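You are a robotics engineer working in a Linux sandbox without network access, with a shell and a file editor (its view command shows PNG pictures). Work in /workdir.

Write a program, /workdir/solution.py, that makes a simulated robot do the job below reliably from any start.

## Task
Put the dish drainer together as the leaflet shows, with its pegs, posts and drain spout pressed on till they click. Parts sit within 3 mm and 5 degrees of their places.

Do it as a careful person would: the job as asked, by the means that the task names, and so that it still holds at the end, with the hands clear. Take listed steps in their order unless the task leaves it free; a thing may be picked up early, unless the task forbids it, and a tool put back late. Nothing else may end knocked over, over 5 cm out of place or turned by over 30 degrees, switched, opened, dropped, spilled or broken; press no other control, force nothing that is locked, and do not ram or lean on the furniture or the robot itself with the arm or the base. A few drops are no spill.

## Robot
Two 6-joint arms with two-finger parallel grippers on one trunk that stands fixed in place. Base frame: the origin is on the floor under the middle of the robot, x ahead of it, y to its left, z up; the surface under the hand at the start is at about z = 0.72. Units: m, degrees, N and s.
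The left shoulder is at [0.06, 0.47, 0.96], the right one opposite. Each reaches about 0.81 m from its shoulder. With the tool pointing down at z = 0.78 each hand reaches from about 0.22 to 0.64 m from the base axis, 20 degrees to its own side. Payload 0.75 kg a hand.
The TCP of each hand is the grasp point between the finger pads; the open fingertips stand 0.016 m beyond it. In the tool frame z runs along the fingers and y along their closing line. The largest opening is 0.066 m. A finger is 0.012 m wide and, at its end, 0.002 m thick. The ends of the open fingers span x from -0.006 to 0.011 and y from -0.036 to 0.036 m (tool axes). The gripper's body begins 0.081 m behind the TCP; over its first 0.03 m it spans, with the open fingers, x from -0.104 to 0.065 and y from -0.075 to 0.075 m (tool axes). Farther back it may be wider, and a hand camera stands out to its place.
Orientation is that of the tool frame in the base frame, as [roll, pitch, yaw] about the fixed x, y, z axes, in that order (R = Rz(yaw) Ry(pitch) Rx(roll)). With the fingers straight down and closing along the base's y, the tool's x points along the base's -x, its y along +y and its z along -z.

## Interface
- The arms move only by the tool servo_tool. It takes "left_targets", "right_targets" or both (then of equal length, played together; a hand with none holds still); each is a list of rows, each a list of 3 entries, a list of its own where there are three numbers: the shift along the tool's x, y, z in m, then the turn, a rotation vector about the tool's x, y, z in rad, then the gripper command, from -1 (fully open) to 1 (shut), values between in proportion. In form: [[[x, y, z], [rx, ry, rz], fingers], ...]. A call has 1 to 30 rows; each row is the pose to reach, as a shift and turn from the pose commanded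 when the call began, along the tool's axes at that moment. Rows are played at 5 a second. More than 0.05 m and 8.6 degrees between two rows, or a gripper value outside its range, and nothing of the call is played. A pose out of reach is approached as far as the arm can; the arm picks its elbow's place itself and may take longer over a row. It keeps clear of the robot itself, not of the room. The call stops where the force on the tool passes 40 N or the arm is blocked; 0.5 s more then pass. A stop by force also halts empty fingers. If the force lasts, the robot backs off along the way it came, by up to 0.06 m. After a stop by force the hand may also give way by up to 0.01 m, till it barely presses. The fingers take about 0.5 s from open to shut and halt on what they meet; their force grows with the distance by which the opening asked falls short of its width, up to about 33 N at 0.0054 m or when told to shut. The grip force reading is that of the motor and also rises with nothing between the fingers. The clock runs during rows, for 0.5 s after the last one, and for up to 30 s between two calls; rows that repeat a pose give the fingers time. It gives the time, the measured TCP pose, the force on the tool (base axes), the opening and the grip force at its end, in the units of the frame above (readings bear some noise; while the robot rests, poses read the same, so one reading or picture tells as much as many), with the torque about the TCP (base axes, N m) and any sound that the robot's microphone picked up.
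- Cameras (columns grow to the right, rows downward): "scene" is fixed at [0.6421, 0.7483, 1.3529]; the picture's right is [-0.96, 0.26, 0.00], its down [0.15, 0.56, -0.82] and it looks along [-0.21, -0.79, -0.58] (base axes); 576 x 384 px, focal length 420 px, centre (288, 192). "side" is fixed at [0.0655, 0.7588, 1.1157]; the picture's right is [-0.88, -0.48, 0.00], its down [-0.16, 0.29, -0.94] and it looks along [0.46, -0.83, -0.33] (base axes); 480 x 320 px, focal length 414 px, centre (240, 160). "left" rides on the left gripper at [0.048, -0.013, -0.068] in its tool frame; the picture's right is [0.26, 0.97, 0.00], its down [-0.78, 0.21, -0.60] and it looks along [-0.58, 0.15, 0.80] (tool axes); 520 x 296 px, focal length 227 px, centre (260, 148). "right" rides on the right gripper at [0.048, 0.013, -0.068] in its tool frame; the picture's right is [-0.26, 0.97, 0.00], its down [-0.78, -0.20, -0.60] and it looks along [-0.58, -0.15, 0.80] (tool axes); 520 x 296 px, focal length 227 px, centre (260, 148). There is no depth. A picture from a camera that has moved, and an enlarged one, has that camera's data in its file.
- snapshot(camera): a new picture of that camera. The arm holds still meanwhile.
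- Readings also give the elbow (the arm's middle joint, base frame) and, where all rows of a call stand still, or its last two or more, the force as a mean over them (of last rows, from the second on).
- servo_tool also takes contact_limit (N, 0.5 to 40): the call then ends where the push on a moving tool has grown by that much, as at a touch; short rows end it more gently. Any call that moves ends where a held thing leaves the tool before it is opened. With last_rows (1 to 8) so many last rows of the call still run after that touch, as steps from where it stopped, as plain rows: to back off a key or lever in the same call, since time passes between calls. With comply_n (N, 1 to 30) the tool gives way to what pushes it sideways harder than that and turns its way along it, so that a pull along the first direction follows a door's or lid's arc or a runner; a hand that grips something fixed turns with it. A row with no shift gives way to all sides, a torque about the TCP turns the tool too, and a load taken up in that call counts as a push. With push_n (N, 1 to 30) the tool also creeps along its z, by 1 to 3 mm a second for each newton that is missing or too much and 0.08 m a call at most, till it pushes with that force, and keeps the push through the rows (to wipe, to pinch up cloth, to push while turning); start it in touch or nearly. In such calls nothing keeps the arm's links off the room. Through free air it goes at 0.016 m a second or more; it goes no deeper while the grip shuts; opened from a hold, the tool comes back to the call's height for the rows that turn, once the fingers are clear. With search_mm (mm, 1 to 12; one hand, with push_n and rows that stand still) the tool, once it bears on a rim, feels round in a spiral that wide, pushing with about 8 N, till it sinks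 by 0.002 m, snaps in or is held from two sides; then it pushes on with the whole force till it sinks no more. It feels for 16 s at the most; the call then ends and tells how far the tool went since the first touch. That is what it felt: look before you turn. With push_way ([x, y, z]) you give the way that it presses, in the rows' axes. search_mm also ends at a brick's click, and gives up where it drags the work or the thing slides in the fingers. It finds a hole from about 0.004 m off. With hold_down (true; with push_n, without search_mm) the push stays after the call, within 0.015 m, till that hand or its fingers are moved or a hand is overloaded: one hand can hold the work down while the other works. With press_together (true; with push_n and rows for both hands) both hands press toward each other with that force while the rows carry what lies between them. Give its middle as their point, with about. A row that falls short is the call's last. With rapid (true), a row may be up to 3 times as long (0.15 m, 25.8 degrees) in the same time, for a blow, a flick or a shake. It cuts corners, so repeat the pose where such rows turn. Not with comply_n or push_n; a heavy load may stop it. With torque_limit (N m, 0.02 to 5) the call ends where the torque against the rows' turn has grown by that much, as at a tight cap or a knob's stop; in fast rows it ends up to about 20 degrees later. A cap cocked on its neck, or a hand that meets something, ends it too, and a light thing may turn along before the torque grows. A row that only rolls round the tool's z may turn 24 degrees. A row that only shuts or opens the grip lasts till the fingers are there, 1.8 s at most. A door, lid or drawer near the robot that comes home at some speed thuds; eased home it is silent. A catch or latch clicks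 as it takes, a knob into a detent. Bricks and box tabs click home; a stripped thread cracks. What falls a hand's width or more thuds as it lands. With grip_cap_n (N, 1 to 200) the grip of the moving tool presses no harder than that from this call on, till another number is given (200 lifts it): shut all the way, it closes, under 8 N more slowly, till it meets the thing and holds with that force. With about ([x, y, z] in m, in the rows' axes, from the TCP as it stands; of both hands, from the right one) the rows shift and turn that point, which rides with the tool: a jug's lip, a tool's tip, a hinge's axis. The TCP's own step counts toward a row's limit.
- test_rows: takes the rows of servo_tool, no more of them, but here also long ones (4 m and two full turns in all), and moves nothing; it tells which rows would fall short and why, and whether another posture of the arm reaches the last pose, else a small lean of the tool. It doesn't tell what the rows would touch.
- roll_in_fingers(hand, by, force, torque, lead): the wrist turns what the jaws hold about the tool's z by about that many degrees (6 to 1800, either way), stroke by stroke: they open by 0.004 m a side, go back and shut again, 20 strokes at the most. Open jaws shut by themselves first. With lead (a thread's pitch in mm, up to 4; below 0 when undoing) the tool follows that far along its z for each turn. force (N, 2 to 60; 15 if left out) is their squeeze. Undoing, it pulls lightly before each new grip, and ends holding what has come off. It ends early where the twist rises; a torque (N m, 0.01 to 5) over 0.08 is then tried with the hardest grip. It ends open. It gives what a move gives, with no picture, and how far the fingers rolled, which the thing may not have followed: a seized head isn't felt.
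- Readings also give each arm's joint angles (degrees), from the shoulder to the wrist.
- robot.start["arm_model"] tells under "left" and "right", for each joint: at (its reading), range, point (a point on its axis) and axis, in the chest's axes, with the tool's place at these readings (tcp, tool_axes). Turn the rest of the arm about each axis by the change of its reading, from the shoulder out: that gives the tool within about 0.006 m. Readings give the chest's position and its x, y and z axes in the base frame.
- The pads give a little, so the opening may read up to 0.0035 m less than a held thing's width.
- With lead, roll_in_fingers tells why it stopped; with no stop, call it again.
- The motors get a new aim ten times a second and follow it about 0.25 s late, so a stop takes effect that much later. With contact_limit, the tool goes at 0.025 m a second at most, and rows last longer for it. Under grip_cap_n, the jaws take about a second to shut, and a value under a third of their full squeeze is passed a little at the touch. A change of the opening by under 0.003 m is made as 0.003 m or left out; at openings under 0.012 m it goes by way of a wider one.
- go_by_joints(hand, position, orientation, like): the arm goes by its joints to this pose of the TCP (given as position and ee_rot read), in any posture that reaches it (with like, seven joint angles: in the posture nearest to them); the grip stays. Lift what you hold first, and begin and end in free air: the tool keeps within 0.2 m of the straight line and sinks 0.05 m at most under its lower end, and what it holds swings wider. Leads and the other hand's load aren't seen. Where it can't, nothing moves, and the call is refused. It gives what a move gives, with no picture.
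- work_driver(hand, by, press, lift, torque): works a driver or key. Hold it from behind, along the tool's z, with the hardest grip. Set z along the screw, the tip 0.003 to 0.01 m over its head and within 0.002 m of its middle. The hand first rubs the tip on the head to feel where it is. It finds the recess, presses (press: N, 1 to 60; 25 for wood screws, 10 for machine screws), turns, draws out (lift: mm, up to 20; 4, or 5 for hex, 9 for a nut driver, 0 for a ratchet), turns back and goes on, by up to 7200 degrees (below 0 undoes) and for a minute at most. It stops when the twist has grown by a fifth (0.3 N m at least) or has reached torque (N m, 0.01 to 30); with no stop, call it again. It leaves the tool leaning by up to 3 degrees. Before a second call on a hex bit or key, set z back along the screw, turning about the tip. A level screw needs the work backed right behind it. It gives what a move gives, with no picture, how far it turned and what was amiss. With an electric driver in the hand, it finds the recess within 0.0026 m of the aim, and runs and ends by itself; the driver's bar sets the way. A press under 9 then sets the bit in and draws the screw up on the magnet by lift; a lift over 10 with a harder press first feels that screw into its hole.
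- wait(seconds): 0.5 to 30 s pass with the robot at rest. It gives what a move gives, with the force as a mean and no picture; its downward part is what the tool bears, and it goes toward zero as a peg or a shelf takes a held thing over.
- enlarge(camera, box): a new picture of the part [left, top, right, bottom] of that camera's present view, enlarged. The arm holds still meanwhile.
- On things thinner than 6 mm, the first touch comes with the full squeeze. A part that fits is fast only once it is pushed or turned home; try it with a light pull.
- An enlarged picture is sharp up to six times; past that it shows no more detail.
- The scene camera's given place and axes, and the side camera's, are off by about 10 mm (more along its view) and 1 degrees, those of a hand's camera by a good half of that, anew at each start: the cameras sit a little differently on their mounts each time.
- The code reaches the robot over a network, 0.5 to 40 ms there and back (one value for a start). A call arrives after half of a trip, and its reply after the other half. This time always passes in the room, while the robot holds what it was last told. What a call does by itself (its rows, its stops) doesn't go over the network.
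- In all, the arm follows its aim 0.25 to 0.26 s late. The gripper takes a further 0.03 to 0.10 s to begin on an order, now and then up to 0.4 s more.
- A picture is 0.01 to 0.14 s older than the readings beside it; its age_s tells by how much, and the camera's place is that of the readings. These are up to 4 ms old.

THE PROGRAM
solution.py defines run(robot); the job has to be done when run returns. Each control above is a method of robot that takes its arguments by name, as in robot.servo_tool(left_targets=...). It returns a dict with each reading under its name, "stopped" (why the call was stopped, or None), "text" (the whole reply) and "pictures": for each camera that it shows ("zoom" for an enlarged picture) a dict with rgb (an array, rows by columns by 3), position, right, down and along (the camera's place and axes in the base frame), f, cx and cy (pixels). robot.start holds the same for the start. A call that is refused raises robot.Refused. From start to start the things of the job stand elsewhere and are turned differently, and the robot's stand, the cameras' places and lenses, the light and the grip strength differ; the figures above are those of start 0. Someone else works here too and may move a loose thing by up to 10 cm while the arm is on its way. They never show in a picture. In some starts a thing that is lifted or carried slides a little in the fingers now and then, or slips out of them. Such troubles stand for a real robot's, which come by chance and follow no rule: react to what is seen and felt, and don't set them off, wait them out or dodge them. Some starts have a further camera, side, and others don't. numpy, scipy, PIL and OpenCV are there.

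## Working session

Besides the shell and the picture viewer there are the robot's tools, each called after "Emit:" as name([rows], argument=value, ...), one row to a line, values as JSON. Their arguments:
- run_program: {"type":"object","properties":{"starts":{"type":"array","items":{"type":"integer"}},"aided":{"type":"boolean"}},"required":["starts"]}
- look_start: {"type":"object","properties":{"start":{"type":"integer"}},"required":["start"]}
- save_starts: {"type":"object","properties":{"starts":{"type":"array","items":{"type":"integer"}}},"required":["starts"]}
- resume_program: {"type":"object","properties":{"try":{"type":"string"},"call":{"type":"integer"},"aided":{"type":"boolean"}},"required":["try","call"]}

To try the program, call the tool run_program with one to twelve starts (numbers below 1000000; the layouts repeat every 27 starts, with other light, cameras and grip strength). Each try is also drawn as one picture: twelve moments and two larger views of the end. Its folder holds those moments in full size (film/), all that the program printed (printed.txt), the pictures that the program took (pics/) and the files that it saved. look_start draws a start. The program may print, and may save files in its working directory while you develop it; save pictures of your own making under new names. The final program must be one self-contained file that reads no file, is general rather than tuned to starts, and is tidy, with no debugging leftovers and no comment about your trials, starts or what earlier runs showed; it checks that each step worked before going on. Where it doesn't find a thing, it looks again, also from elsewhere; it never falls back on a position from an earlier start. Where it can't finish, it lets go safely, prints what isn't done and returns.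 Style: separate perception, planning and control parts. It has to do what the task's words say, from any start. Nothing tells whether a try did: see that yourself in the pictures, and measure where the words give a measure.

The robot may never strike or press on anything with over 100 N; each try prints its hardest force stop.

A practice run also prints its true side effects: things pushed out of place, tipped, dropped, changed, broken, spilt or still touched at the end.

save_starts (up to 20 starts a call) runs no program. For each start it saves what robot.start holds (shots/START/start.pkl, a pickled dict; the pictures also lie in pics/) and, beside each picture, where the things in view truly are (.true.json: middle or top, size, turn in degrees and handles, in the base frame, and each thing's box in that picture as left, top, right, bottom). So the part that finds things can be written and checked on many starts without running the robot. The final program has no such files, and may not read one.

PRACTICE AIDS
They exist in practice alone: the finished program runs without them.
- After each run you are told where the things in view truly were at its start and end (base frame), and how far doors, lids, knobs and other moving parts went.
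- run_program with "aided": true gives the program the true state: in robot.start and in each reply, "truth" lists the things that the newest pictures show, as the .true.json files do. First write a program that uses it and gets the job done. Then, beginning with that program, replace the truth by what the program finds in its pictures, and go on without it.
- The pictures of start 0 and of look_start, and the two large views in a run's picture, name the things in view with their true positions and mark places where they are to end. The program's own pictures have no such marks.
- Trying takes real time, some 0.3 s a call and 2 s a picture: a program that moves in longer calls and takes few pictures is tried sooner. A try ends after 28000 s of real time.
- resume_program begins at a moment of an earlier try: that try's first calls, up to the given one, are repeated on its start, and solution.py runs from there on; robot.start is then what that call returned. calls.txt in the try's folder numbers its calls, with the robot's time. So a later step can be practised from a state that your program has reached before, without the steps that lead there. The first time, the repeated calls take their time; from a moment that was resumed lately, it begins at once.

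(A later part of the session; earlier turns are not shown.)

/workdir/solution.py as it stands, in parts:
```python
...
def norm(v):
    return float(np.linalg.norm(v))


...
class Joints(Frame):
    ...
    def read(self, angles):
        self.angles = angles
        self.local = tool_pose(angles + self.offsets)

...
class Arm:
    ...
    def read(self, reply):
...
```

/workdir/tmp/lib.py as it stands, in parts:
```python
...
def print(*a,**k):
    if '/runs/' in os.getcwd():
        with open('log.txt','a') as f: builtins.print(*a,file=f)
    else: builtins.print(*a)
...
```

Emit:
run_program(starts=[3110,3139,3168,3199,3228,3256,3285,3314,3343,3371,3399,3428])

```text
start 3110: the program ran to its end; ended at 1490 s after 1677 calls; force stops 0; side effects: none; picture: runs/058_start3110/film.png
truly, at the start (base frame, m): plate hoop middle [0.49, 0.38, 0.775], turned -90.0 degrees; plate hoop middle [0.49, 0.348, 0.775], turned -90.0 degrees; plate hoop middle [0.49, 0.316, 0.775], turned -90.0 degrees; plate hoop middle [0.49, 0.284, 0.775], turned -90.0 degrees; cutlery cup middle [0.473, 0.445, 0.757], turned 92.0 degrees; orange divider middle [0.35, 0.38, 0.774], turned -90.0 degrees; side rail middle [0.294, 0.123, 0.726], turned -88.0 degrees; side rail middle [0.613, 0.048, 0.726], turned -83.0 degrees; yellow tumbler peg middle [0.484, -0.218, 0.778], turned -90.0 degrees; yellow tumbler peg middle [0.484, -0.27, 0.778], turned -90.0 degrees; yellow tumbler peg middle [0.484, -0.322, 0.778], turned -90.0 degrees; white corner post middle [0.536, -0.192, 0.772], turned -90.0 degrees; white corner post middle [0.536, -0.244, 0.772], turned -90.0 degrees; white corner post middle [0.536, -0.296, 0.772], turned -90.0 degrees; white corner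 post middle [0.536, -0.348, 0.772], turned -90.0 degrees; grey drain spout middle [0.472, -0.15, 0.73], turned -167.0 degrees
truly, at the end (base frame, m): plate hoop middle [0.442, 0.163, 0.783], turned -91.0 degrees; plate hoop middle [0.442, 0.13, 0.783], turned -91.0 degrees; plate hoop middle [0.441, 0.098, 0.783], turned -91.0 degrees; plate hoop middle [0.44, 0.066, 0.783], turned 89.0 degrees; cutlery cup middle [0.473, -0.058, 0.773], turned -91.0 degrees; orange divider middle [0.473, -0.059, 0.786], turned 89.0 degrees; side rail middle [0.531, 0.052, 0.831], turned 89.0 degrees; side rail middle [0.35, 0.053, 0.831], turned -91.0 degrees; yellow tumbler peg middle [0.48, 0.018, 0.791], turned -45.0 degrees; yellow tumbler peg middle [0.4, 0.019, 0.791], turned 73.0 degrees; yellow tumbler peg middle [0.399, -0.055, 0.791], turned 179.0 degrees; white corner post middle [0.532, 0.197, 0.798], turned -9.0 degrees; white corner post middle [0.352, 0.199, 0.798], turned -91.0 degrees; white corner post middle [0.529, -0.093, 0.798], turned -165.0 degrees; white corner post middle [0.349, -0.091, 0.798], turned -150.0 degrees; grey drain spout middle [0.393, -0.136, 0.743], turned 179.0 degrees
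The drainer is put together.

start 3139: the program ran to its end; ended at 1702 s after 1895 calls; force stops 0; side effects: none; picture: runs/058_start3139/film.png
truly, at the start (base frame, m): plate hoop middle [0.54, 0.28, 0.775], turned -90.0 degrees; plate hoop middle [0.54, 0.248, 0.775], turned -90.0 degrees; plate hoop middle [0.54, 0.216, 0.775], turned -90.0 degrees; plate hoop middle [0.54, 0.184, 0.775], turned -90.0 degrees; cutlery cup middle [0.429, 0.166, 0.757], turned -76.0 degrees; orange divider middle [0.4, 0.28, 0.774], turned -90.0 degrees; side rail middle [0.334, 0.02, 0.726], turned -92.0 degrees; side rail middle [0.655, 0.166, 0.726], turned 101.0 degrees; yellow tumbler peg middle [0.534, -0.318, 0.778], turned -90.0 degrees; yellow tumbler peg middle [0.534, -0.37, 0.778], turned -90.0 degrees; yellow tumbler peg middle [0.534, -0.422, 0.778], turned -90.0 degrees; white corner post middle [0.586, -0.292, 0.772], turned -90.0 degrees; white corner post middle [0.586, -0.344, 0.772], turned -90.0 degrees; white corner post middle [0.586, -0.396, 0.772], turned -90.0 degrees; white corner post middle [0.586, -0.448, 0.772], turned -90.0 degrees; grey drain spout middle [0.441, -0.263, 0.73], turned -114.0 degrees
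truly, at the end (base frame, m): plate hoop middle [0.49, -0.032, 0.783], turned -90.0 degrees; plate hoop middle [0.49, -0.001, 0.783], turned -90.0 degrees; plate hoop middle [0.49, 0.031, 0.783], turned -90.0 degrees; plate hoop middle [0.491, 0.063, 0.783], turned -90.0 degrees; cutlery cup middle [0.525, -0.156, 0.773], turned -90.0 degrees; orange divider middle [0.526, -0.156, 0.786], turned -90.0 degrees; side rail middle [0.581, -0.046, 0.831], turned -90.0 degrees; side rail middle [0.401, -0.047, 0.831], turned 90.0 degrees; yellow tumbler peg middle [0.531, -0.08, 0.791], turned -179.0 degrees; yellow tumbler peg middle [0.451, -0.08, 0.791], turned 180.0 degrees; yellow tumbler peg middle [0.451, -0.154, 0.791], turned 76.0 degrees; white corner post middle [0.401, 0.099, 0.798], turned -16.0 degrees; white corner post middle [0.581, -0.191, 0.798], turned 176.0 degrees; white corner post middle [0.401, -0.191, 0.798], turned 76.0 degrees; white corner post middle [0.581, 0.099, 0.798], turned 11.0 degrees; grey drain spout middle [0.446, -0.235, 0.743], turned 0.0 degrees
Trying again: stopped in row 9 (left hand): the held thing left the tool; the commanded pose is now the measured one
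The drainer is put together.

start 3168: the program ran to its end; ended at 1450 s after 1528 calls; force stops 0; side effects: none; picture: runs/058_start3168/film.png
truly, at the start (base frame, m): plate hoop middle [0.49, 0.33, 0.775], turned -90.0 degrees; plate hoop middle [0.49, 0.298, 0.775], turned -90.0 degrees; plate hoop middle [0.49, 0.266, 0.775], turned -90.0 degrees; plate hoop middle [0.49, 0.234, 0.775], turned -90.0 degrees; cutlery cup middle [0.294, 0.292, 0.757], turned 2.0 degrees; orange divider middle [0.35, 0.33, 0.774], turned -90.0 degrees; side rail middle [0.283, 0.01, 0.726], turned -87.0 degrees; side rail middle [0.582, 0.061, 0.726], turned -92.0 degrees; yellow tumbler peg middle [0.484, -0.268, 0.778], turned -90.0 degrees; yellow tumbler peg middle [0.484, -0.32, 0.778], turned -90.0 degrees; yellow tumbler peg middle [0.484, -0.372, 0.778], turned -90.0 degrees; white corner post middle [0.536, -0.242, 0.772], turned -90.0 degrees; white corner post middle [0.536, -0.294, 0.772], turned -90.0 degrees; white corner post middle [0.536, -0.346, 0.772], turned -90.0 degrees; white corner post middle [0.536, -0.398, 0.772], turned -90.0 degrees; grey drain spout middle [0.711, -0.333, 0.73], turned -164.0 degrees
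truly, at the end (base frame, m): plate hoop middle [0.44, 0.114, 0.783], turned -90.0 degrees; plate hoop middle [0.44, 0.081, 0.783], turned 90.0 degrees; plate hoop middle [0.44, 0.049, 0.783], turned 90.0 degrees; plate hoop middle [0.44, 0.017, 0.783], turned 90.0 degrees; cutlery cup middle [0.474, -0.106, 0.773], turned 90.0 degrees; orange divider middle [0.474, -0.106, 0.786], turned -90.0 degrees; side rail middle [0.53, 0.004, 0.831], turned -90.0 degrees; side rail middle [0.35, 0.003, 0.831], turned -90.0 degrees; yellow tumbler peg middle [0.481, -0.03, 0.791], turned 46.0 degrees; yellow tumbler peg middle [0.401, -0.03, 0.792], turned -15.0 degrees; yellow tumbler peg middle [0.401, -0.104, 0.791], turned 15.0 degrees; white corner post middle [0.53, 0.149, 0.798], turned -45.0 degrees; white corner post middle [0.35, 0.148, 0.798], turned 76.0 degrees; white corner post middle [0.531, -0.141, 0.798], turned 104.0 degrees; white corner post middle [0.351, -0.142, 0.798], turned 167.0 degrees; grey drain spout middle [0.396, -0.186, 0.743], turned -180.0 degrees
The drainer is put together.

start 3199: the program ran to its end; ended at 1567 s after 1794 calls; force stops 0; side effects: none; picture: runs/058_start3199/film.png
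truly, at the start (base frame, m): plate hoop middle [0.49, 0.33, 0.775], turned -90.0 degrees; plate hoop middle [0.49, 0.298, 0.775], turned -90.0 degrees; plate hoop middle [0.49, 0.266, 0.775], turned -90.0 degrees; plate hoop middle [0.49, 0.234, 0.775], turned -90.0 degrees; cutlery cup middle [0.357, 0.421, 0.757], turned 164.0 degrees; orange divider middle [0.35, 0.33, 0.774], turned -90.0 degrees; side rail middle [0.295, 0.039, 0.726], turned -85.0 degrees; side rail middle [0.586, -0.071, 0.726], turned -90.0 degrees; yellow tumbler peg middle [0.484, -0.268, 0.778], turned -90.0 degrees; yellow tumbler peg middle [0.484, -0.32, 0.778], turned -90.0 degrees; yellow tumbler peg middle [0.484, -0.372, 0.778], turned -90.0 degrees; white corner post middle [0.536, -0.242, 0.772], turned -90.0 degrees; white corner post middle [0.536, -0.294, 0.772], turned -90.0 degrees; white corner post middle [0.536, -0.346, 0.772], turned -90.0 degrees; white corner post middle [0.536, -0.398, 0.772], turned -90.0 degrees; grey drain spout middle [0.659, -0.213, 0.73], turned 55.0 degrees
truly, at the end (base frame, m): plate hoop middle [0.44, 0.109, 0.783], turned -90.0 degrees; plate hoop middle [0.44, 0.077, 0.783], turned -90.0 degrees; plate hoop middle [0.44, 0.045, 0.783], turned 90.0 degrees; plate hoop middle [0.44, 0.015, 0.783], turned 90.0 degrees; cutlery cup middle [0.474, -0.11, 0.773], turned -90.0 degrees; orange divider middle [0.474, -0.11, 0.786], turned -90.0 degrees; side rail middle [0.53, -0.001, 0.831], turned -90.0 degrees; side rail middle [0.35, -0.001, 0.831], turned -90.0 degrees; yellow tumbler peg middle [0.48, -0.035, 0.791], turned -120.0 degrees; yellow tumbler peg middle [0.4, -0.035, 0.791], turned 92.0 degrees; yellow tumbler peg middle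 [0.4, -0.109, 0.791], turned -60.0 degrees; white corner post middle [0.53, 0.144, 0.798], turned -75.0 degrees; white corner post middle [0.35, 0.144, 0.798], turned -76.0 degrees; white corner post middle [0.531, -0.146, 0.798], turned -121.0 degrees; white corner post middle [0.351, -0.146, 0.798], turned -135.0 degrees; grey drain spout middle [0.396, -0.19, 0.743], turned -180.0 degrees
The drainer is put together.

start 3228: the program ran to its end; ended at 1425 s after 1701 calls; force stops 0; side effects: none; picture: runs/058_start3228/film.png
truly, at the start (base frame, m): plate hoop middle [0.49, 0.38, 0.775], turned -90.0 degrees; plate hoop middle [0.49, 0.348, 0.775], turned -90.0 degrees; plate hoop middle [0.49, 0.316, 0.775], turned -90.0 degrees; plate hoop middle [0.49, 0.284, 0.775], turned -90.0 degrees; cutlery cup middle [0.423, 0.448, 0.757], turned -80.0 degrees; orange divider middle [0.35, 0.38, 0.774], turned -90.0 degrees; side rail middle [0.295, 0.064, 0.726], turned -91.0 degrees; side rail middle [0.597, -0.012, 0.726], turned -90.0 degrees; yellow tumbler peg middle [0.484, -0.218, 0.778], turned -90.0 degrees; yellow tumbler peg middle [0.484, -0.27, 0.778], turned -90.0 degrees; yellow tumbler peg middle [0.484, -0.322, 0.778], turned -90.0 degrees; white corner post middle [0.536, -0.192, 0.772], turned -90.0 degrees; white corner post middle [0.536, -0.244, 0.772], turned -90.0 degrees; white corner post middle [0.536, -0.296, 0.772], turned -90.0 degrees; white corner post middle [0.536, -0.348, 0.772], turned -90.0 degrees; grey drain spout middle [0.408, -0.224, 0.73], turned -2.0 degrees
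truly, at the end (base frame, m): plate hoop middle [0.442, 0.163, 0.783], turned -90.0 degrees; plate hoop middle [0.442, 0.131, 0.783], turned -90.0 degrees; plate hoop middle [0.442, 0.099, 0.783], turned 90.0 degrees; plate hoop middle [0.441, 0.067, 0.783], turned 90.0 degrees; cutlery cup middle [0.475, -0.057, 0.773], turned -90.0 degrees; orange divider middle [0.475, -0.057, 0.786], turned -90.0 degrees; side rail middle [0.531, 0.053, 0.831], turned 90.0 degrees; side rail middle [0.352, 0.054, 0.831], turned -90.0 degrees; yellow tumbler peg middle [0.481, 0.019, 0.791], turned -165.0 degrees; yellow tumbler peg middle [0.401, 0.02, 0.791], turned -179.0 degrees; yellow tumbler peg middle [0.401, -0.054, 0.792], turned 180.0 degrees; white corner post middle [0.352, 0.199, 0.798], turned -30.0 degrees; white corner post middle [0.532, 0.198, 0.798], turned -105.0 degrees; white corner post middle [0.531, -0.092, 0.798], turned 166.0 degrees; white corner post middle [0.351, -0.091, 0.798], turned -45.0 degrees; grey drain spout middle [0.396, -0.136, 0.743], turned 0.0 degrees
The drainer is put together.

start 3256: the program ran to its end; ended at 1620 s after 1820 calls; force stops 0; side effects: none; picture: runs/058_start3256/film.png
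truly, at the start (base frame, m): plate hoop middle [0.54, 0.28, 0.775], turned -90.0 degrees; plate hoop middle [0.54, 0.248, 0.775], turned -90.0 degrees; plate hoop middle [0.54, 0.216, 0.775], turned -90.0 degrees; plate hoop middle [0.54, 0.184, 0.775], turned -90.0 degrees; cutlery cup middle [0.382, 0.171, 0.757], turned 27.0 degrees; orange divider middle [0.4, 0.28, 0.774], turned -90.0 degrees; side rail middle [0.323, -0.039, 0.726], turned -90.0 degrees; side rail middle [0.644, -0.253, 0.726], turned -91.0 degrees; yellow tumbler peg middle [0.534, -0.318, 0.778], turned -90.0 degrees; yellow tumbler peg middle [0.534, -0.37, 0.778], turned -90.0 degrees; yellow tumbler peg middle [0.534, -0.422, 0.778], turned -90.0 degrees; white corner post middle [0.586, -0.292, 0.772], turned -90.0 degrees; white corner post middle [0.586, -0.344, 0.772], turned -90.0 degrees; white corner post middle [0.586, -0.396, 0.772], turned -90.0 degrees; white corner post middle [0.586, -0.448, 0.772], turned -90.0 degrees; grey drain spout middle [0.452, -0.262, 0.73], turned 94.0 degrees
truly, at the end (base frame, m): plate hoop middle [0.49, -0.034, 0.783], turned -89.0 degrees; plate hoop middle [0.489, -0.002, 0.783], turned -89.0 degrees; plate hoop middle [0.489, 0.03, 0.783], turned -89.0 degrees; plate hoop middle [0.489, 0.062, 0.783], turned -89.0 degrees; cutlery cup middle [0.525, -0.157, 0.773], turned -90.0 degrees; orange divider middle [0.525, -0.156, 0.786], turned -90.0 degrees; side rail middle [0.401, -0.048, 0.831], turned -89.0 degrees; side rail middle [0.579, -0.046, 0.831], turned -89.0 degrees; yellow tumbler peg middle [0.53, -0.081, 0.791], turned -119.0 degrees; yellow tumbler peg middle [0.45, -0.082, 0.791], turned 75.0 degrees; yellow tumbler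 peg middle [0.451, -0.156, 0.791], turned -60.0 degrees; white corner post middle [0.399, 0.097, 0.798], turned -29.0 degrees; white corner post middle [0.581, -0.192, 0.798], turned 180.0 degrees; white corner post middle [0.401, -0.193, 0.798], turned -180.0 degrees; white corner post middle [0.579, 0.098, 0.798], turned 0.0 degrees; grey drain spout middle [0.447, -0.237, 0.743], turned -179.0 degrees
Trying again: the rail isn't where it was
The drainer is put together.

start 3285: the program ran to its end; ended at 1567 s after 1812 calls; force stops 0; side effects: none; picture: runs/058_start3285/film.png
truly, at the start (base frame, m): plate hoop middle [0.54, 0.38, 0.775], turned -90.0 degrees; plate hoop middle [0.54, 0.348, 0.775], turned -90.0 degrees; plate hoop middle [0.54, 0.316, 0.775], turned -90.0 degrees; plate hoop middle [0.54, 0.284, 0.775], turned -90.0 degrees; cutlery cup middle [0.333, 0.289, 0.757], turned -173.0 degrees; orange divider middle [0.4, 0.38, 0.774], turned -90.0 degrees; side rail middle [0.318, 0.077, 0.726], turned -83.0 degrees; side rail middle [0.642, 0.081, 0.726], turned -89.0 degrees; yellow tumbler peg middle [0.534, -0.218, 0.778], turned -90.0 degrees; yellow tumbler peg middle [0.534, -0.27, 0.778], turned -90.0 degrees; yellow tumbler peg middle [0.534, -0.322, 0.778], turned -90.0 degrees; white corner post middle [0.586, -0.192, 0.772], turned -90.0 degrees; white corner post middle [0.586, -0.244, 0.772], turned -90.0 degrees; white corner post middle [0.586, -0.296, 0.772], turned -90.0 degrees; white corner post middle [0.586, -0.348, 0.772], turned -90.0 degrees; grey drain spout middle [0.679, -0.299, 0.73], turned -49.0 degrees
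truly, at the end (base frame, m): plate hoop middle [0.49, 0.161, 0.783], turned -91.0 degrees; plate hoop middle [0.489, 0.129, 0.783], turned -90.0 degrees; plate hoop middle [0.489, 0.097, 0.783], turned 89.0 degrees; plate hoop middle [0.489, 0.065, 0.783], turned 89.0 degrees; cutlery cup middle [0.522, -0.059, 0.773], turned -91.0 degrees; orange divider middle [0.522, -0.059, 0.786], turned -91.0 degrees; side rail middle [0.58, 0.049, 0.831], turned -91.0 degrees; side rail middle [0.399, 0.052, 0.831], turned -90.0 degrees; yellow tumbler peg middle [0.529, 0.017, 0.791], turned -122.0 degrees; yellow tumbler peg middle [0.449, 0.017, 0.791], turned -135.0 degrees; yellow tumbler peg middle [0.448, -0.057, 0.791], turned 30.0 degrees; white corner post middle [0.581, 0.195, 0.798], turned -77.0 degrees; white corner post middle [0.578, -0.095, 0.798], turned -138.0 degrees; white corner post middle [0.401, 0.197, 0.798], turned -135.0 degrees; white corner post middle [0.398, -0.093, 0.798], turned -75.0 degrees; grey drain spout middle [0.442, -0.138, 0.743], turned -1.0 degrees
The drainer is put together.

start 3314: the program ran to its end; ended at 1648 s after 1900 calls; force stops 0; side effects: none; picture: runs/058_start3314/film.png
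truly, at the start (base frame, m): plate hoop middle [0.49, 0.33, 0.775], turned -90.0 degrees; plate hoop middle [0.49, 0.298, 0.775], turned -90.0 degrees; plate hoop middle [0.49, 0.266, 0.775], turned -90.0 degrees; plate hoop middle [0.49, 0.234, 0.775], turned -90.0 degrees; cutlery cup middle [0.382, 0.243, 0.757], turned -68.0 degrees; orange divider middle [0.35, 0.33, 0.774], turned -90.0 degrees; side rail middle [0.294, 0.014, 0.726], turned 85.0 degrees; side rail middle [0.577, -0.066, 0.726], turned -92.0 degrees; yellow tumbler peg middle [0.484, -0.268, 0.778], turned -90.0 degrees; yellow tumbler peg middle [0.484, -0.32, 0.778], turned -90.0 degrees; yellow tumbler peg middle [0.484, -0.372, 0.778], turned -90.0 degrees; white corner post middle [0.536, -0.242, 0.772], turned -90.0 degrees; white corner post middle [0.536, -0.294, 0.772], turned -90.0 degrees; white corner post middle [0.536, -0.346, 0.772], turned -90.0 degrees; white corner post middle [0.536, -0.398, 0.772], turned -90.0 degrees; grey drain spout middle [0.704, -0.34, 0.73], turned -44.0 degrees
truly, at the end (base frame, m): plate hoop middle [0.44, 0.11, 0.783], turned -90.0 degrees; plate hoop middle [0.44, 0.078, 0.783], turned -90.0 degrees; plate hoop middle [0.44, 0.046, 0.783], turned 90.0 degrees; plate hoop middle [0.44, 0.015, 0.783], turned 90.0 degrees; cutlery cup middle [0.474, -0.11, 0.773], turned -90.0 degrees; orange divider middle [0.474, -0.111, 0.786], turned -90.0 degrees; side rail middle [0.53, 0.001, 0.831], turned 90.0 degrees; side rail middle [0.349, 0.0, 0.831], turned -90.0 degrees; yellow tumbler peg middle [0.48, -0.034, 0.791], turned -180.0 degrees; yellow tumbler peg middle [0.4, -0.034, 0.791], turned -105.0 degrees; yellow tumbler peg middle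 [0.4, -0.108, 0.791], turned 91.0 degrees; white corner post middle [0.53, 0.146, 0.798], turned -75.0 degrees; white corner post middle [0.35, 0.145, 0.798], turned -120.0 degrees; white corner post middle [0.531, -0.144, 0.798], turned -104.0 degrees; white corner post middle [0.351, -0.145, 0.798], turned 45.0 degrees; grey drain spout middle [0.396, -0.189, 0.743], turned -180.0 degrees
Trying again: the cup isn't where it was
The drainer is put together.

start 3343: the program ran to its end; ended at 1649 s after 1869 calls; force stops 0; side effects: none; picture: runs/058_start3343/film.png
truly, at the start (base frame, m): plate hoop middle [0.49, 0.33, 0.775], turned -90.0 degrees; plate hoop middle [0.49, 0.298, 0.775], turned -90.0 degrees; plate hoop middle [0.49, 0.266, 0.775], turned -90.0 degrees; plate hoop middle [0.49, 0.234, 0.775], turned -90.0 degrees; cutlery cup middle [0.32, 0.221, 0.757], turned -53.0 degrees; orange divider middle [0.35, 0.33, 0.774], turned -90.0 degrees; side rail middle [0.283, 0.006, 0.726], turned -88.0 degrees; side rail middle [0.603, 0.059, 0.726], turned -81.0 degrees; yellow tumbler peg middle [0.484, -0.268, 0.778], turned -90.0 degrees; yellow tumbler peg middle [0.484, -0.32, 0.778], turned -90.0 degrees; yellow tumbler peg middle [0.484, -0.372, 0.778], turned -90.0 degrees; white corner post middle [0.536, -0.242, 0.772], turned -90.0 degrees; white corner post middle [0.536, -0.294, 0.772], turned -90.0 degrees; white corner post middle [0.536, -0.346, 0.772], turned -90.0 degrees; white corner post middle [0.536, -0.398, 0.772], turned -90.0 degrees; grey drain spout middle [0.591, -0.2, 0.73], turned -106.0 degrees
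truly, at the end (base frame, m): plate hoop middle [0.441, 0.111, 0.783], turned -90.0 degrees; plate hoop middle [0.44, 0.079, 0.783], turned -90.0 degrees; plate hoop middle [0.441, 0.047, 0.783], turned 90.0 degrees; plate hoop middle [0.441, 0.015, 0.783], turned 90.0 degrees; cutlery cup middle [0.475, -0.108, 0.773], turned -90.0 degrees; orange divider middle [0.475, -0.108, 0.786], turned -90.0 degrees; side rail middle [0.53, 0.001, 0.831], turned -90.0 degrees; side rail middle [0.351, 0.001, 0.831], turned -90.0 degrees; yellow tumbler peg middle [0.481, -0.033, 0.791], turned 150.0 degrees; yellow tumbler peg middle [0.401, -0.033, 0.791], turned -15.0 degrees; yellow tumbler peg middle [0.401, -0.107, 0.791], turned -30.0 degrees; white corner post middle [0.351, 0.146, 0.798], turned -90.0 degrees; white corner post middle [0.531, 0.146, 0.798], turned -105.0 degrees; white corner post middle [0.531, -0.144, 0.798], turned -135.0 degrees; white corner post middle [0.351, -0.144, 0.798], turned -76.0 degrees; grey drain spout middle [0.395, -0.188, 0.743], turned -180.0 degrees
The drainer is put together.

start 3371: the program ran to its end; ended at 1521 s after 1727 calls; force stops 0; side effects: none; picture: runs/058_start3371/film.png
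truly, at the start (base frame, m): plate hoop middle [0.59, 0.43, 0.775], turned -90.0 degrees; plate hoop middle [0.59, 0.398, 0.775], turned -90.0 degrees; plate hoop middle [0.59, 0.366, 0.775], turned -90.0 degrees; plate hoop middle [0.59, 0.334, 0.775], turned -90.0 degrees; cutlery cup middle [0.466, 0.546, 0.757], turned -169.0 degrees; orange divider middle [0.45, 0.43, 0.774], turned -90.0 degrees; side rail middle [0.382, -0.013, 0.726], turned -87.0 degrees; side rail middle [0.69, 0.153, 0.726], turned -83.0 degrees; yellow tumbler peg middle [0.584, -0.168, 0.778], turned -90.0 degrees; yellow tumbler peg middle [0.584, -0.22, 0.778], turned -90.0 degrees; yellow tumbler peg middle [0.584, -0.272, 0.778], turned -90.0 degrees; white corner post middle [0.636, -0.142, 0.772], turned -90.0 degrees; white corner post middle [0.636, -0.194, 0.772], turned -90.0 degrees; white corner post middle [0.636, -0.246, 0.772], turned -90.0 degrees; white corner post middle [0.636, -0.298, 0.772], turned -90.0 degrees; grey drain spout middle [0.424, -0.253, 0.73], turned -3.0 degrees
truly, at the end (base frame, m): plate hoop middle [0.54, 0.211, 0.783], turned -90.0 degrees; plate hoop middle [0.54, 0.179, 0.783], turned -90.0 degrees; plate hoop middle [0.539, 0.147, 0.783], turned -90.0 degrees; plate hoop middle [0.54, 0.115, 0.783], turned -90.0 degrees; cutlery cup middle [0.573, -0.01, 0.773], turned -90.0 degrees; orange divider middle [0.573, -0.01, 0.786], turned 90.0 degrees; side rail middle [0.629, 0.102, 0.831], turned -90.0 degrees; side rail middle [0.449, 0.102, 0.831], turned -90.0 degrees; yellow tumbler peg middle [0.579, 0.067, 0.791], turned -45.0 degrees; yellow tumbler peg middle [0.499, 0.067, 0.791], turned -1.0 degrees; yellow tumbler peg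 middle [0.499, -0.007, 0.791], turned -149.0 degrees; white corner post middle [0.63, 0.246, 0.798], turned 15.0 degrees; white corner post middle [0.629, -0.044, 0.798], turned -60.0 degrees; white corner post middle [0.45, 0.246, 0.798], turned 29.0 degrees; white corner post middle [0.449, -0.044, 0.798], turned -16.0 degrees; grey drain spout middle [0.494, -0.088, 0.743], turned 0.0 degrees
The drainer is put together.

start 3399: the program ran to its end; ended at 1605 s after 1890 calls; force stops 0; side effects: none; picture: runs/058_start3399/film.png
truly, at the start (base frame, m): plate hoop middle [0.49, 0.33, 0.775], turned -90.0 degrees; plate hoop middle [0.49, 0.298, 0.775], turned -90.0 degrees; plate hoop middle [0.49, 0.266, 0.775], turned -90.0 degrees; plate hoop middle [0.49, 0.234, 0.775], turned -90.0 degrees; cutlery cup middle [0.617, 0.342, 0.757], turned -48.0 degrees; orange divider middle [0.35, 0.33, 0.774], turned -90.0 degrees; side rail middle [0.28, 0.067, 0.726], turned -87.0 degrees; side rail middle [0.589, -0.018, 0.726], turned -84.0 degrees; yellow tumbler peg middle [0.484, -0.268, 0.778], turned -90.0 degrees; yellow tumbler peg middle [0.484, -0.32, 0.778], turned -90.0 degrees; yellow tumbler peg middle [0.484, -0.372, 0.778], turned -90.0 degrees; white corner post middle [0.536, -0.242, 0.772], turned -90.0 degrees; white corner post middle [0.536, -0.294, 0.772], turned -90.0 degrees; white corner post middle [0.536, -0.346, 0.772], turned -90.0 degrees; white corner post middle [0.536, -0.398, 0.772], turned -90.0 degrees; grey drain spout middle [0.583, -0.351, 0.73], turned -180.0 degrees
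truly, at the end (base frame, m): plate hoop middle [0.441, 0.015, 0.783], turned -90.0 degrees; plate hoop middle [0.44, 0.047, 0.783], turned -90.0 degrees; plate hoop middle [0.441, 0.079, 0.783], turned -90.0 degrees; plate hoop middle [0.441, 0.11, 0.783], turned -90.0 degrees; cutlery cup middle [0.475, -0.109, 0.773], turned -90.0 degrees; orange divider middle [0.475, -0.108, 0.786], turned -90.0 degrees; side rail middle [0.531, 0.001, 0.831], turned -90.0 degrees; side rail middle [0.351, 0.001, 0.831], turned -90.0 degrees; yellow tumbler peg middle [0.481, -0.033, 0.791], turned -120.0 degrees; yellow tumbler peg middle [0.401, -0.033, 0.791], turned -165.0 degrees; yellow tumbler peg middle [0.401, -0.107, 0.791], turned 90.0 degrees; white corner post middle [0.531, 0.146, 0.798], turned -120.0 degrees; white corner post middle [0.351, 0.146, 0.798], turned -91.0 degrees; white corner post middle [0.531, -0.144, 0.798], turned -150.0 degrees; white corner post middle [0.351, -0.144, 0.798], turned 91.0 degrees; grey drain spout middle [0.396, -0.188, 0.743], turned -180.0 degrees
Trying again: stopped in row 13 (left hand): the held thing left the tool; the commanded pose is now the measured one
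The drainer is put together.

start 3428: the program ran to its end; ended at 1668 s after 1869 calls; force stops 0; side effects: none; picture: runs/058_start3428/film.png
truly, at the start (base frame, m): plate hoop middle [0.54, 0.23, 0.775], turned -90.0 degrees; plate hoop middle [0.54, 0.198, 0.775], turned -90.0 degrees; plate hoop middle [0.54, 0.166, 0.775], turned -90.0 degrees; plate hoop middle [0.54, 0.134, 0.775], turned -90.0 degrees; cutlery cup middle [0.409, 0.122, 0.757], turned 94.0 degrees; orange divider middle [0.4, 0.23, 0.774], turned -90.0 degrees; side rail middle [0.342, -0.235, 0.726], turned 95.0 degrees; side rail middle [0.644, -0.14, 0.726], turned -88.0 degrees; yellow tumbler peg middle [0.534, -0.368, 0.778], turned -90.0 degrees; yellow tumbler peg middle [0.534, -0.42, 0.778], turned -90.0 degrees; yellow tumbler peg middle [0.534, -0.472, 0.778], turned -90.0 degrees; white corner post middle [0.586, -0.342, 0.772], turned -90.0 degrees; white corner post middle [0.586, -0.394, 0.772], turned -90.0 degrees; white corner post middle [0.586, -0.446, 0.772], turned -90.0 degrees; white corner post middle [0.586, -0.498, 0.772], turned -90.0 degrees; grey drain spout middle [0.522, -0.298, 0.73], turned 10.0 degrees
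truly, at the end (base frame, m): plate hoop middle [0.49, -0.086, 0.783], turned -90.0 degrees; plate hoop middle [0.49, -0.054, 0.783], turned -90.0 degrees; plate hoop middle [0.491, -0.022, 0.783], turned -90.0 degrees; plate hoop middle [0.49, 0.01, 0.783], turned -90.0 degrees; cutlery cup middle [0.524, -0.209, 0.773], turned 90.0 degrees; orange divider middle [0.525, -0.209, 0.786], turned -90.0 degrees; side rail middle [0.58, -0.1, 0.831], turned -90.0 degrees; side rail middle [0.4, -0.099, 0.831], turned -90.0 degrees; yellow tumbler peg middle [0.53, -0.134, 0.791], turned -150.0 degrees; yellow tumbler peg middle [0.45, -0.134, 0.791], turned -60.0 degrees; yellow tumbler peg middle [0.45, -0.208, 0.791], turned -165.0 degrees; white corner post middle [0.58, 0.045, 0.798], turned -105.0 degrees; white corner post middle [0.4, 0.045, 0.798], turned -121.0 degrees; white corner post middle [0.58, -0.245, 0.798], turned 162.0 degrees; white corner post middle [0.4, -0.245, 0.798], turned -76.0 degrees; grey drain spout middle [0.445, -0.289, 0.743], turned 0.0 degrees
Trying again: the rail isn't where it was
The drainer is put together.
```

```bash
cd /workdir && cmp solution.py tmp/final_057.py && echo "solution.py unchanged"
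cat > tmp/meas.py <<'E'
import numpy as np
# true end middles in mm: hoops(4), cup, divider, rails(2), pegs(3), posts(4), spout
R={
2781:"491 -36 491 -4 492 28 492 60 525 -160 525 -159 582 -51 401 -49 531 -84 451 -84 451 -158 582 95 402 95 581 -195 401 -195 446 -239",
2810:"493 -33 492 -1 492 31 492 63 527 -156 528 -156 582 -47 403 -47 533 -80 453 -81 453 -155 582 99 402 98 583 -191 403 -192 448 -236",
2838:"440 112 440 80 441 47 440 16 475 -108 474 -109 531 2 351 2 481 -32 401 -33 401 -107 530 147 350 146 531 -143 351 -144 396 -188",
2866:"440 -35 440 61 440 29 440 -2 474 -159 474 -158 531 -48 351 -48 480 -82 400 -82 400 -156 531 96 351 97 530 -194 350 -193 395 -237",
2895:"390 161 390 131 390 98 390 65 424 -59 425 -60 300 52 480 51 430 17 350 17 350 -57 480 196 300 196 480 -94 300 -94 345 -138",
2924:"390 60 390 30 391 -4 391 -36 425 -159 425 -159 300 -50 481 -49 431 -84 351 -84 351 -158 480 95 300 95 481 -195 301 -195 346 -239",
2953:"438 -37 439 58 438 27 438 -5 471 -161 472 -161 347 -51 527 -52 477 -86 397 -85 397 -159 529 93 349 94 526 -197 346 -196 391 -240",
2982:"440 164 440 132 440 100 440 68 472 -56 472 -56 530 53 350 55 479 20 399 20 399 -54 531 198 351 200 528 -92 349 -90 393 -135",
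3014:"490 -37 490 -5 489 28 489 59 525 -160 525 -160 580 -50 399 -51 530 -84 450 -85 450 -159 579 95 399 94 581 -195 401 -196 446 -240",
3043:"442 -83 441 -51 441 -19 441 15 477 -207 477 -207 533 -96 352 -98 482 -131 402 -131 403 -205 531 49 351 47 533 -241 353 -243 398 -287",
3110:"442 163 442 130 441 98 440 66 473 -58 473 -59 531 52 350 53 480 18 400 19 399 -55 532 197 352 199 529 -93 349 -91 393 -136",
3139:"490 -32 490 -1 490 31 491 63 525 -156 526 -156 581 -46 401 -47 531 -80 451 -80 451 -154 401 99 581 -191 401 -191 581 99 446 -235",
3168:"440 114 440 81 440 49 440 17 474 -106 474 -106 530 4 350 3 481 -30 401 -30 401 -104 530 149 350 148 531 -141 351 -142 396 -186",
3199:"440 109 440 77 440 45 440 15 474 -110 474 -110 530 -1 350 -1 480 -35 400 -35 400 -109 530 144 350 144 531 -146 351 -146 396 -190",
3228:"442 163 442 131 442 99 441 67 475 -57 475 -57 531 53 352 54 481 19 401 20 401 -54 352 199 532 198 531 -92 351 -91 396 -136",
3256:"490 -34 489 -2 489 30 489 62 525 -157 525 -156 401 -48 579 -46 530 -81 450 -82 451 -156 399 97 581 -192 401 -193 579 98 447 -237",
3285:"490 161 489 129 489 97 489 65 522 -59 522 -59 580 49 399 52 529 17 449 17 448 -57 581 195 578 -95 401 197 398 -93 442 -138",
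3314:"440 110 440 78 440 46 440 15 474 -110 474 -111 530 1 349 0 480 -34 400 -34 400 -108 530 146 350 145 531 -144 351 -145 396 -189",
3343:"441 111 440 79 441 47 441 15 475 -108 475 -108 530 1 351 1 481 -33 401 -33 401 -107 351 146 531 146 531 -144 351 -144 395 -188",
3371:"540 211 540 179 539 147 540 115 573 -10 573 -10 629 102 449 102 579 67 499 67 499 -7 630 246 629 -44 450 246 449 -44 494 -88",
3399:"441 15 440 47 441 79 441 110 475 -109 475 -108 531 1 351 1 481 -33 401 -33 401 -107 531 146 351 146 531 -144 351 -144 396 -188",
3428:"490 -86 490 -54 491 -22 490 10 524 -209 525 -209 580 -100 400 -99 530 -134 450 -134 450 -208 580 45 400 45 580 -245 400 -245 445 -289"}
S=[("hoop",4,[(0,14),(0,46),(0,78),(0,110)]),("cup",1,[(34,-110)]),("divider",1,[(34,-110)]),("rail",2,[(90,0),(-90,0)]),
   ("peg",3,[(40,-34),(-40,-34),(-40,-108)]),("post",4,[(a*90,b*145) for a in(1,-1) for b in(1,-1)]),("spout",1,[(-45,-189)])]
for s,t in R.items():
    p=np.array(t.split(),float).reshape(-1,2); c=p[11:15].mean(0); q=p[11:15]-c; m=np.sign(q)*[90,145]
    a=np.arctan2((m[:,0]*q[:,1]-m[:,1]*q[:,0]).sum(),(m*q).sum())
    l=(p-c)@np.array([[np.cos(a),-np.sin(a)],[np.sin(a),np.cos(a)]]); k=0; w=(0,'')
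    for n,cnt,seats in S:
        d=np.linalg.norm(l[k:k+cnt,None]-np.array(seats)[None],axis=2); k+=cnt
        assert len(set(d.argmin(1)))==cnt
        w=max(w,(d.min(1).max(),n))
    print(s,'worst %.1f mm (%s)'%w,'tray turn %.1f deg'%np.degrees(a))
E
python3 tmp/meas.py
python3 - <<'E'
import re
for s in (3139,3399):
    L=open(f'/workdir/runs/058_start{s}/calls.txt').read().splitlines()
    print(s,[l[:140] for l in L if len(l.split())>4][:6])
E
```

```text
solution.py unchanged
2781 worst 1.1 mm (divider) tray turn -0.1 deg
2810 worst 1.1 mm (divider) tray turn 0.2 deg
2838 worst 1.1 mm (divider) tray turn 0.2 deg
2866 worst 1.1 mm (hoop) tray turn -0.2 deg
2895 worst 2.0 mm (hoop) tray turn 0.0 deg
2924 worst 2.0 mm (hoop) tray turn 0.1 deg
2953 worst 1.7 mm (divider) tray turn -0.5 deg
2982 worst 0.8 mm (divider) tray turn -0.5 deg
3014 worst 1.0 mm (rail) tray turn 0.4 deg
3043 worst 2.0 mm (hoop) tray turn 0.5 deg
3110 worst 1.7 mm (divider) tray turn -0.6 deg
3139 worst 1.4 mm (hoop) tray turn 0.0 deg
3168 worst 1.0 mm (divider) tray turn 0.2 deg
3199 worst 2.1 mm (hoop) tray turn 0.1 deg
3228 worst 0.7 mm (hoop) tray turn -0.2 deg
3256 worst 1.4 mm (rail) tray turn 0.4 deg
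3285 worst 1.3 mm (hoop) tray turn -0.6 deg
3314 worst 1.9 mm (divider) tray turn 0.2 deg
3343 worst 1.0 mm (spout) tray turn 0.0 deg
3371 worst 1.3 mm (rail) tray turn -0.1 deg
3399 worst 1.0 mm (hoop) tray turn 0.0 deg
3428 worst 1.4 mm (divider) tray turn 0.0 deg
3139 []
3399 []
```

View /workdir/runs/058_start3139/film.png

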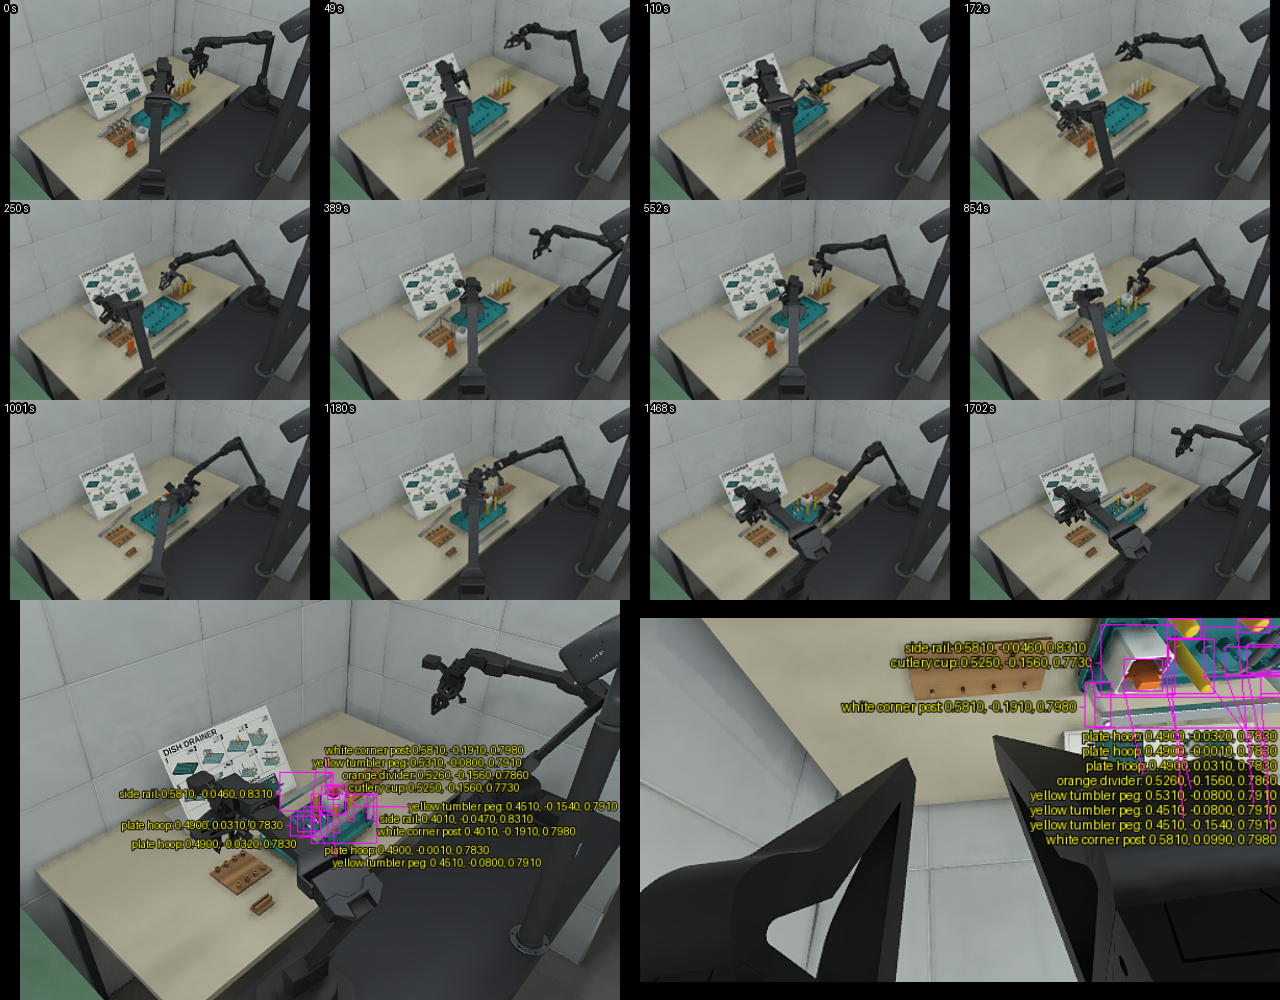

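View /workdir/runs/058_start3399/film.png

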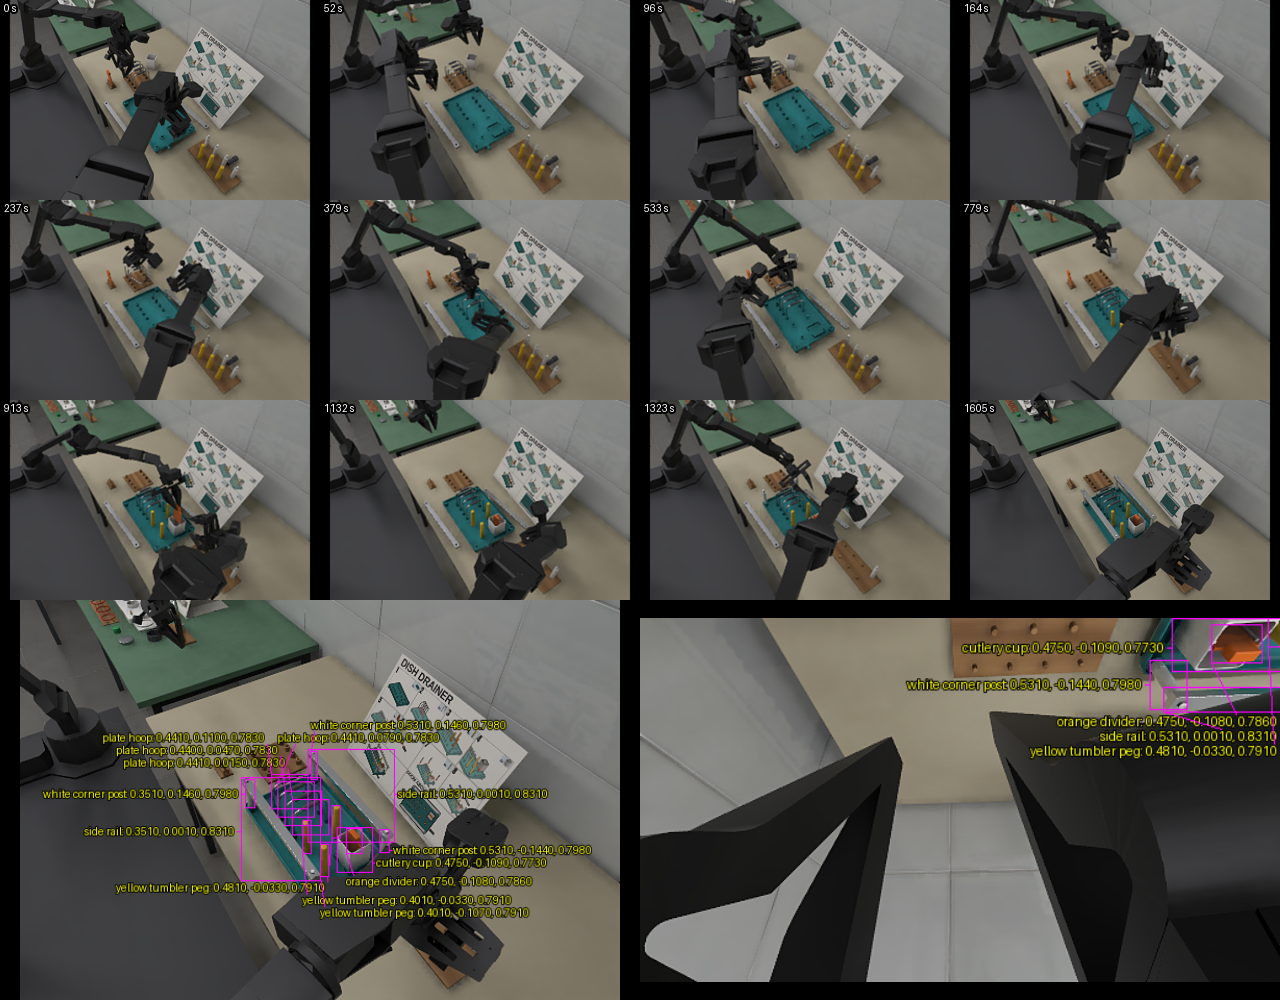

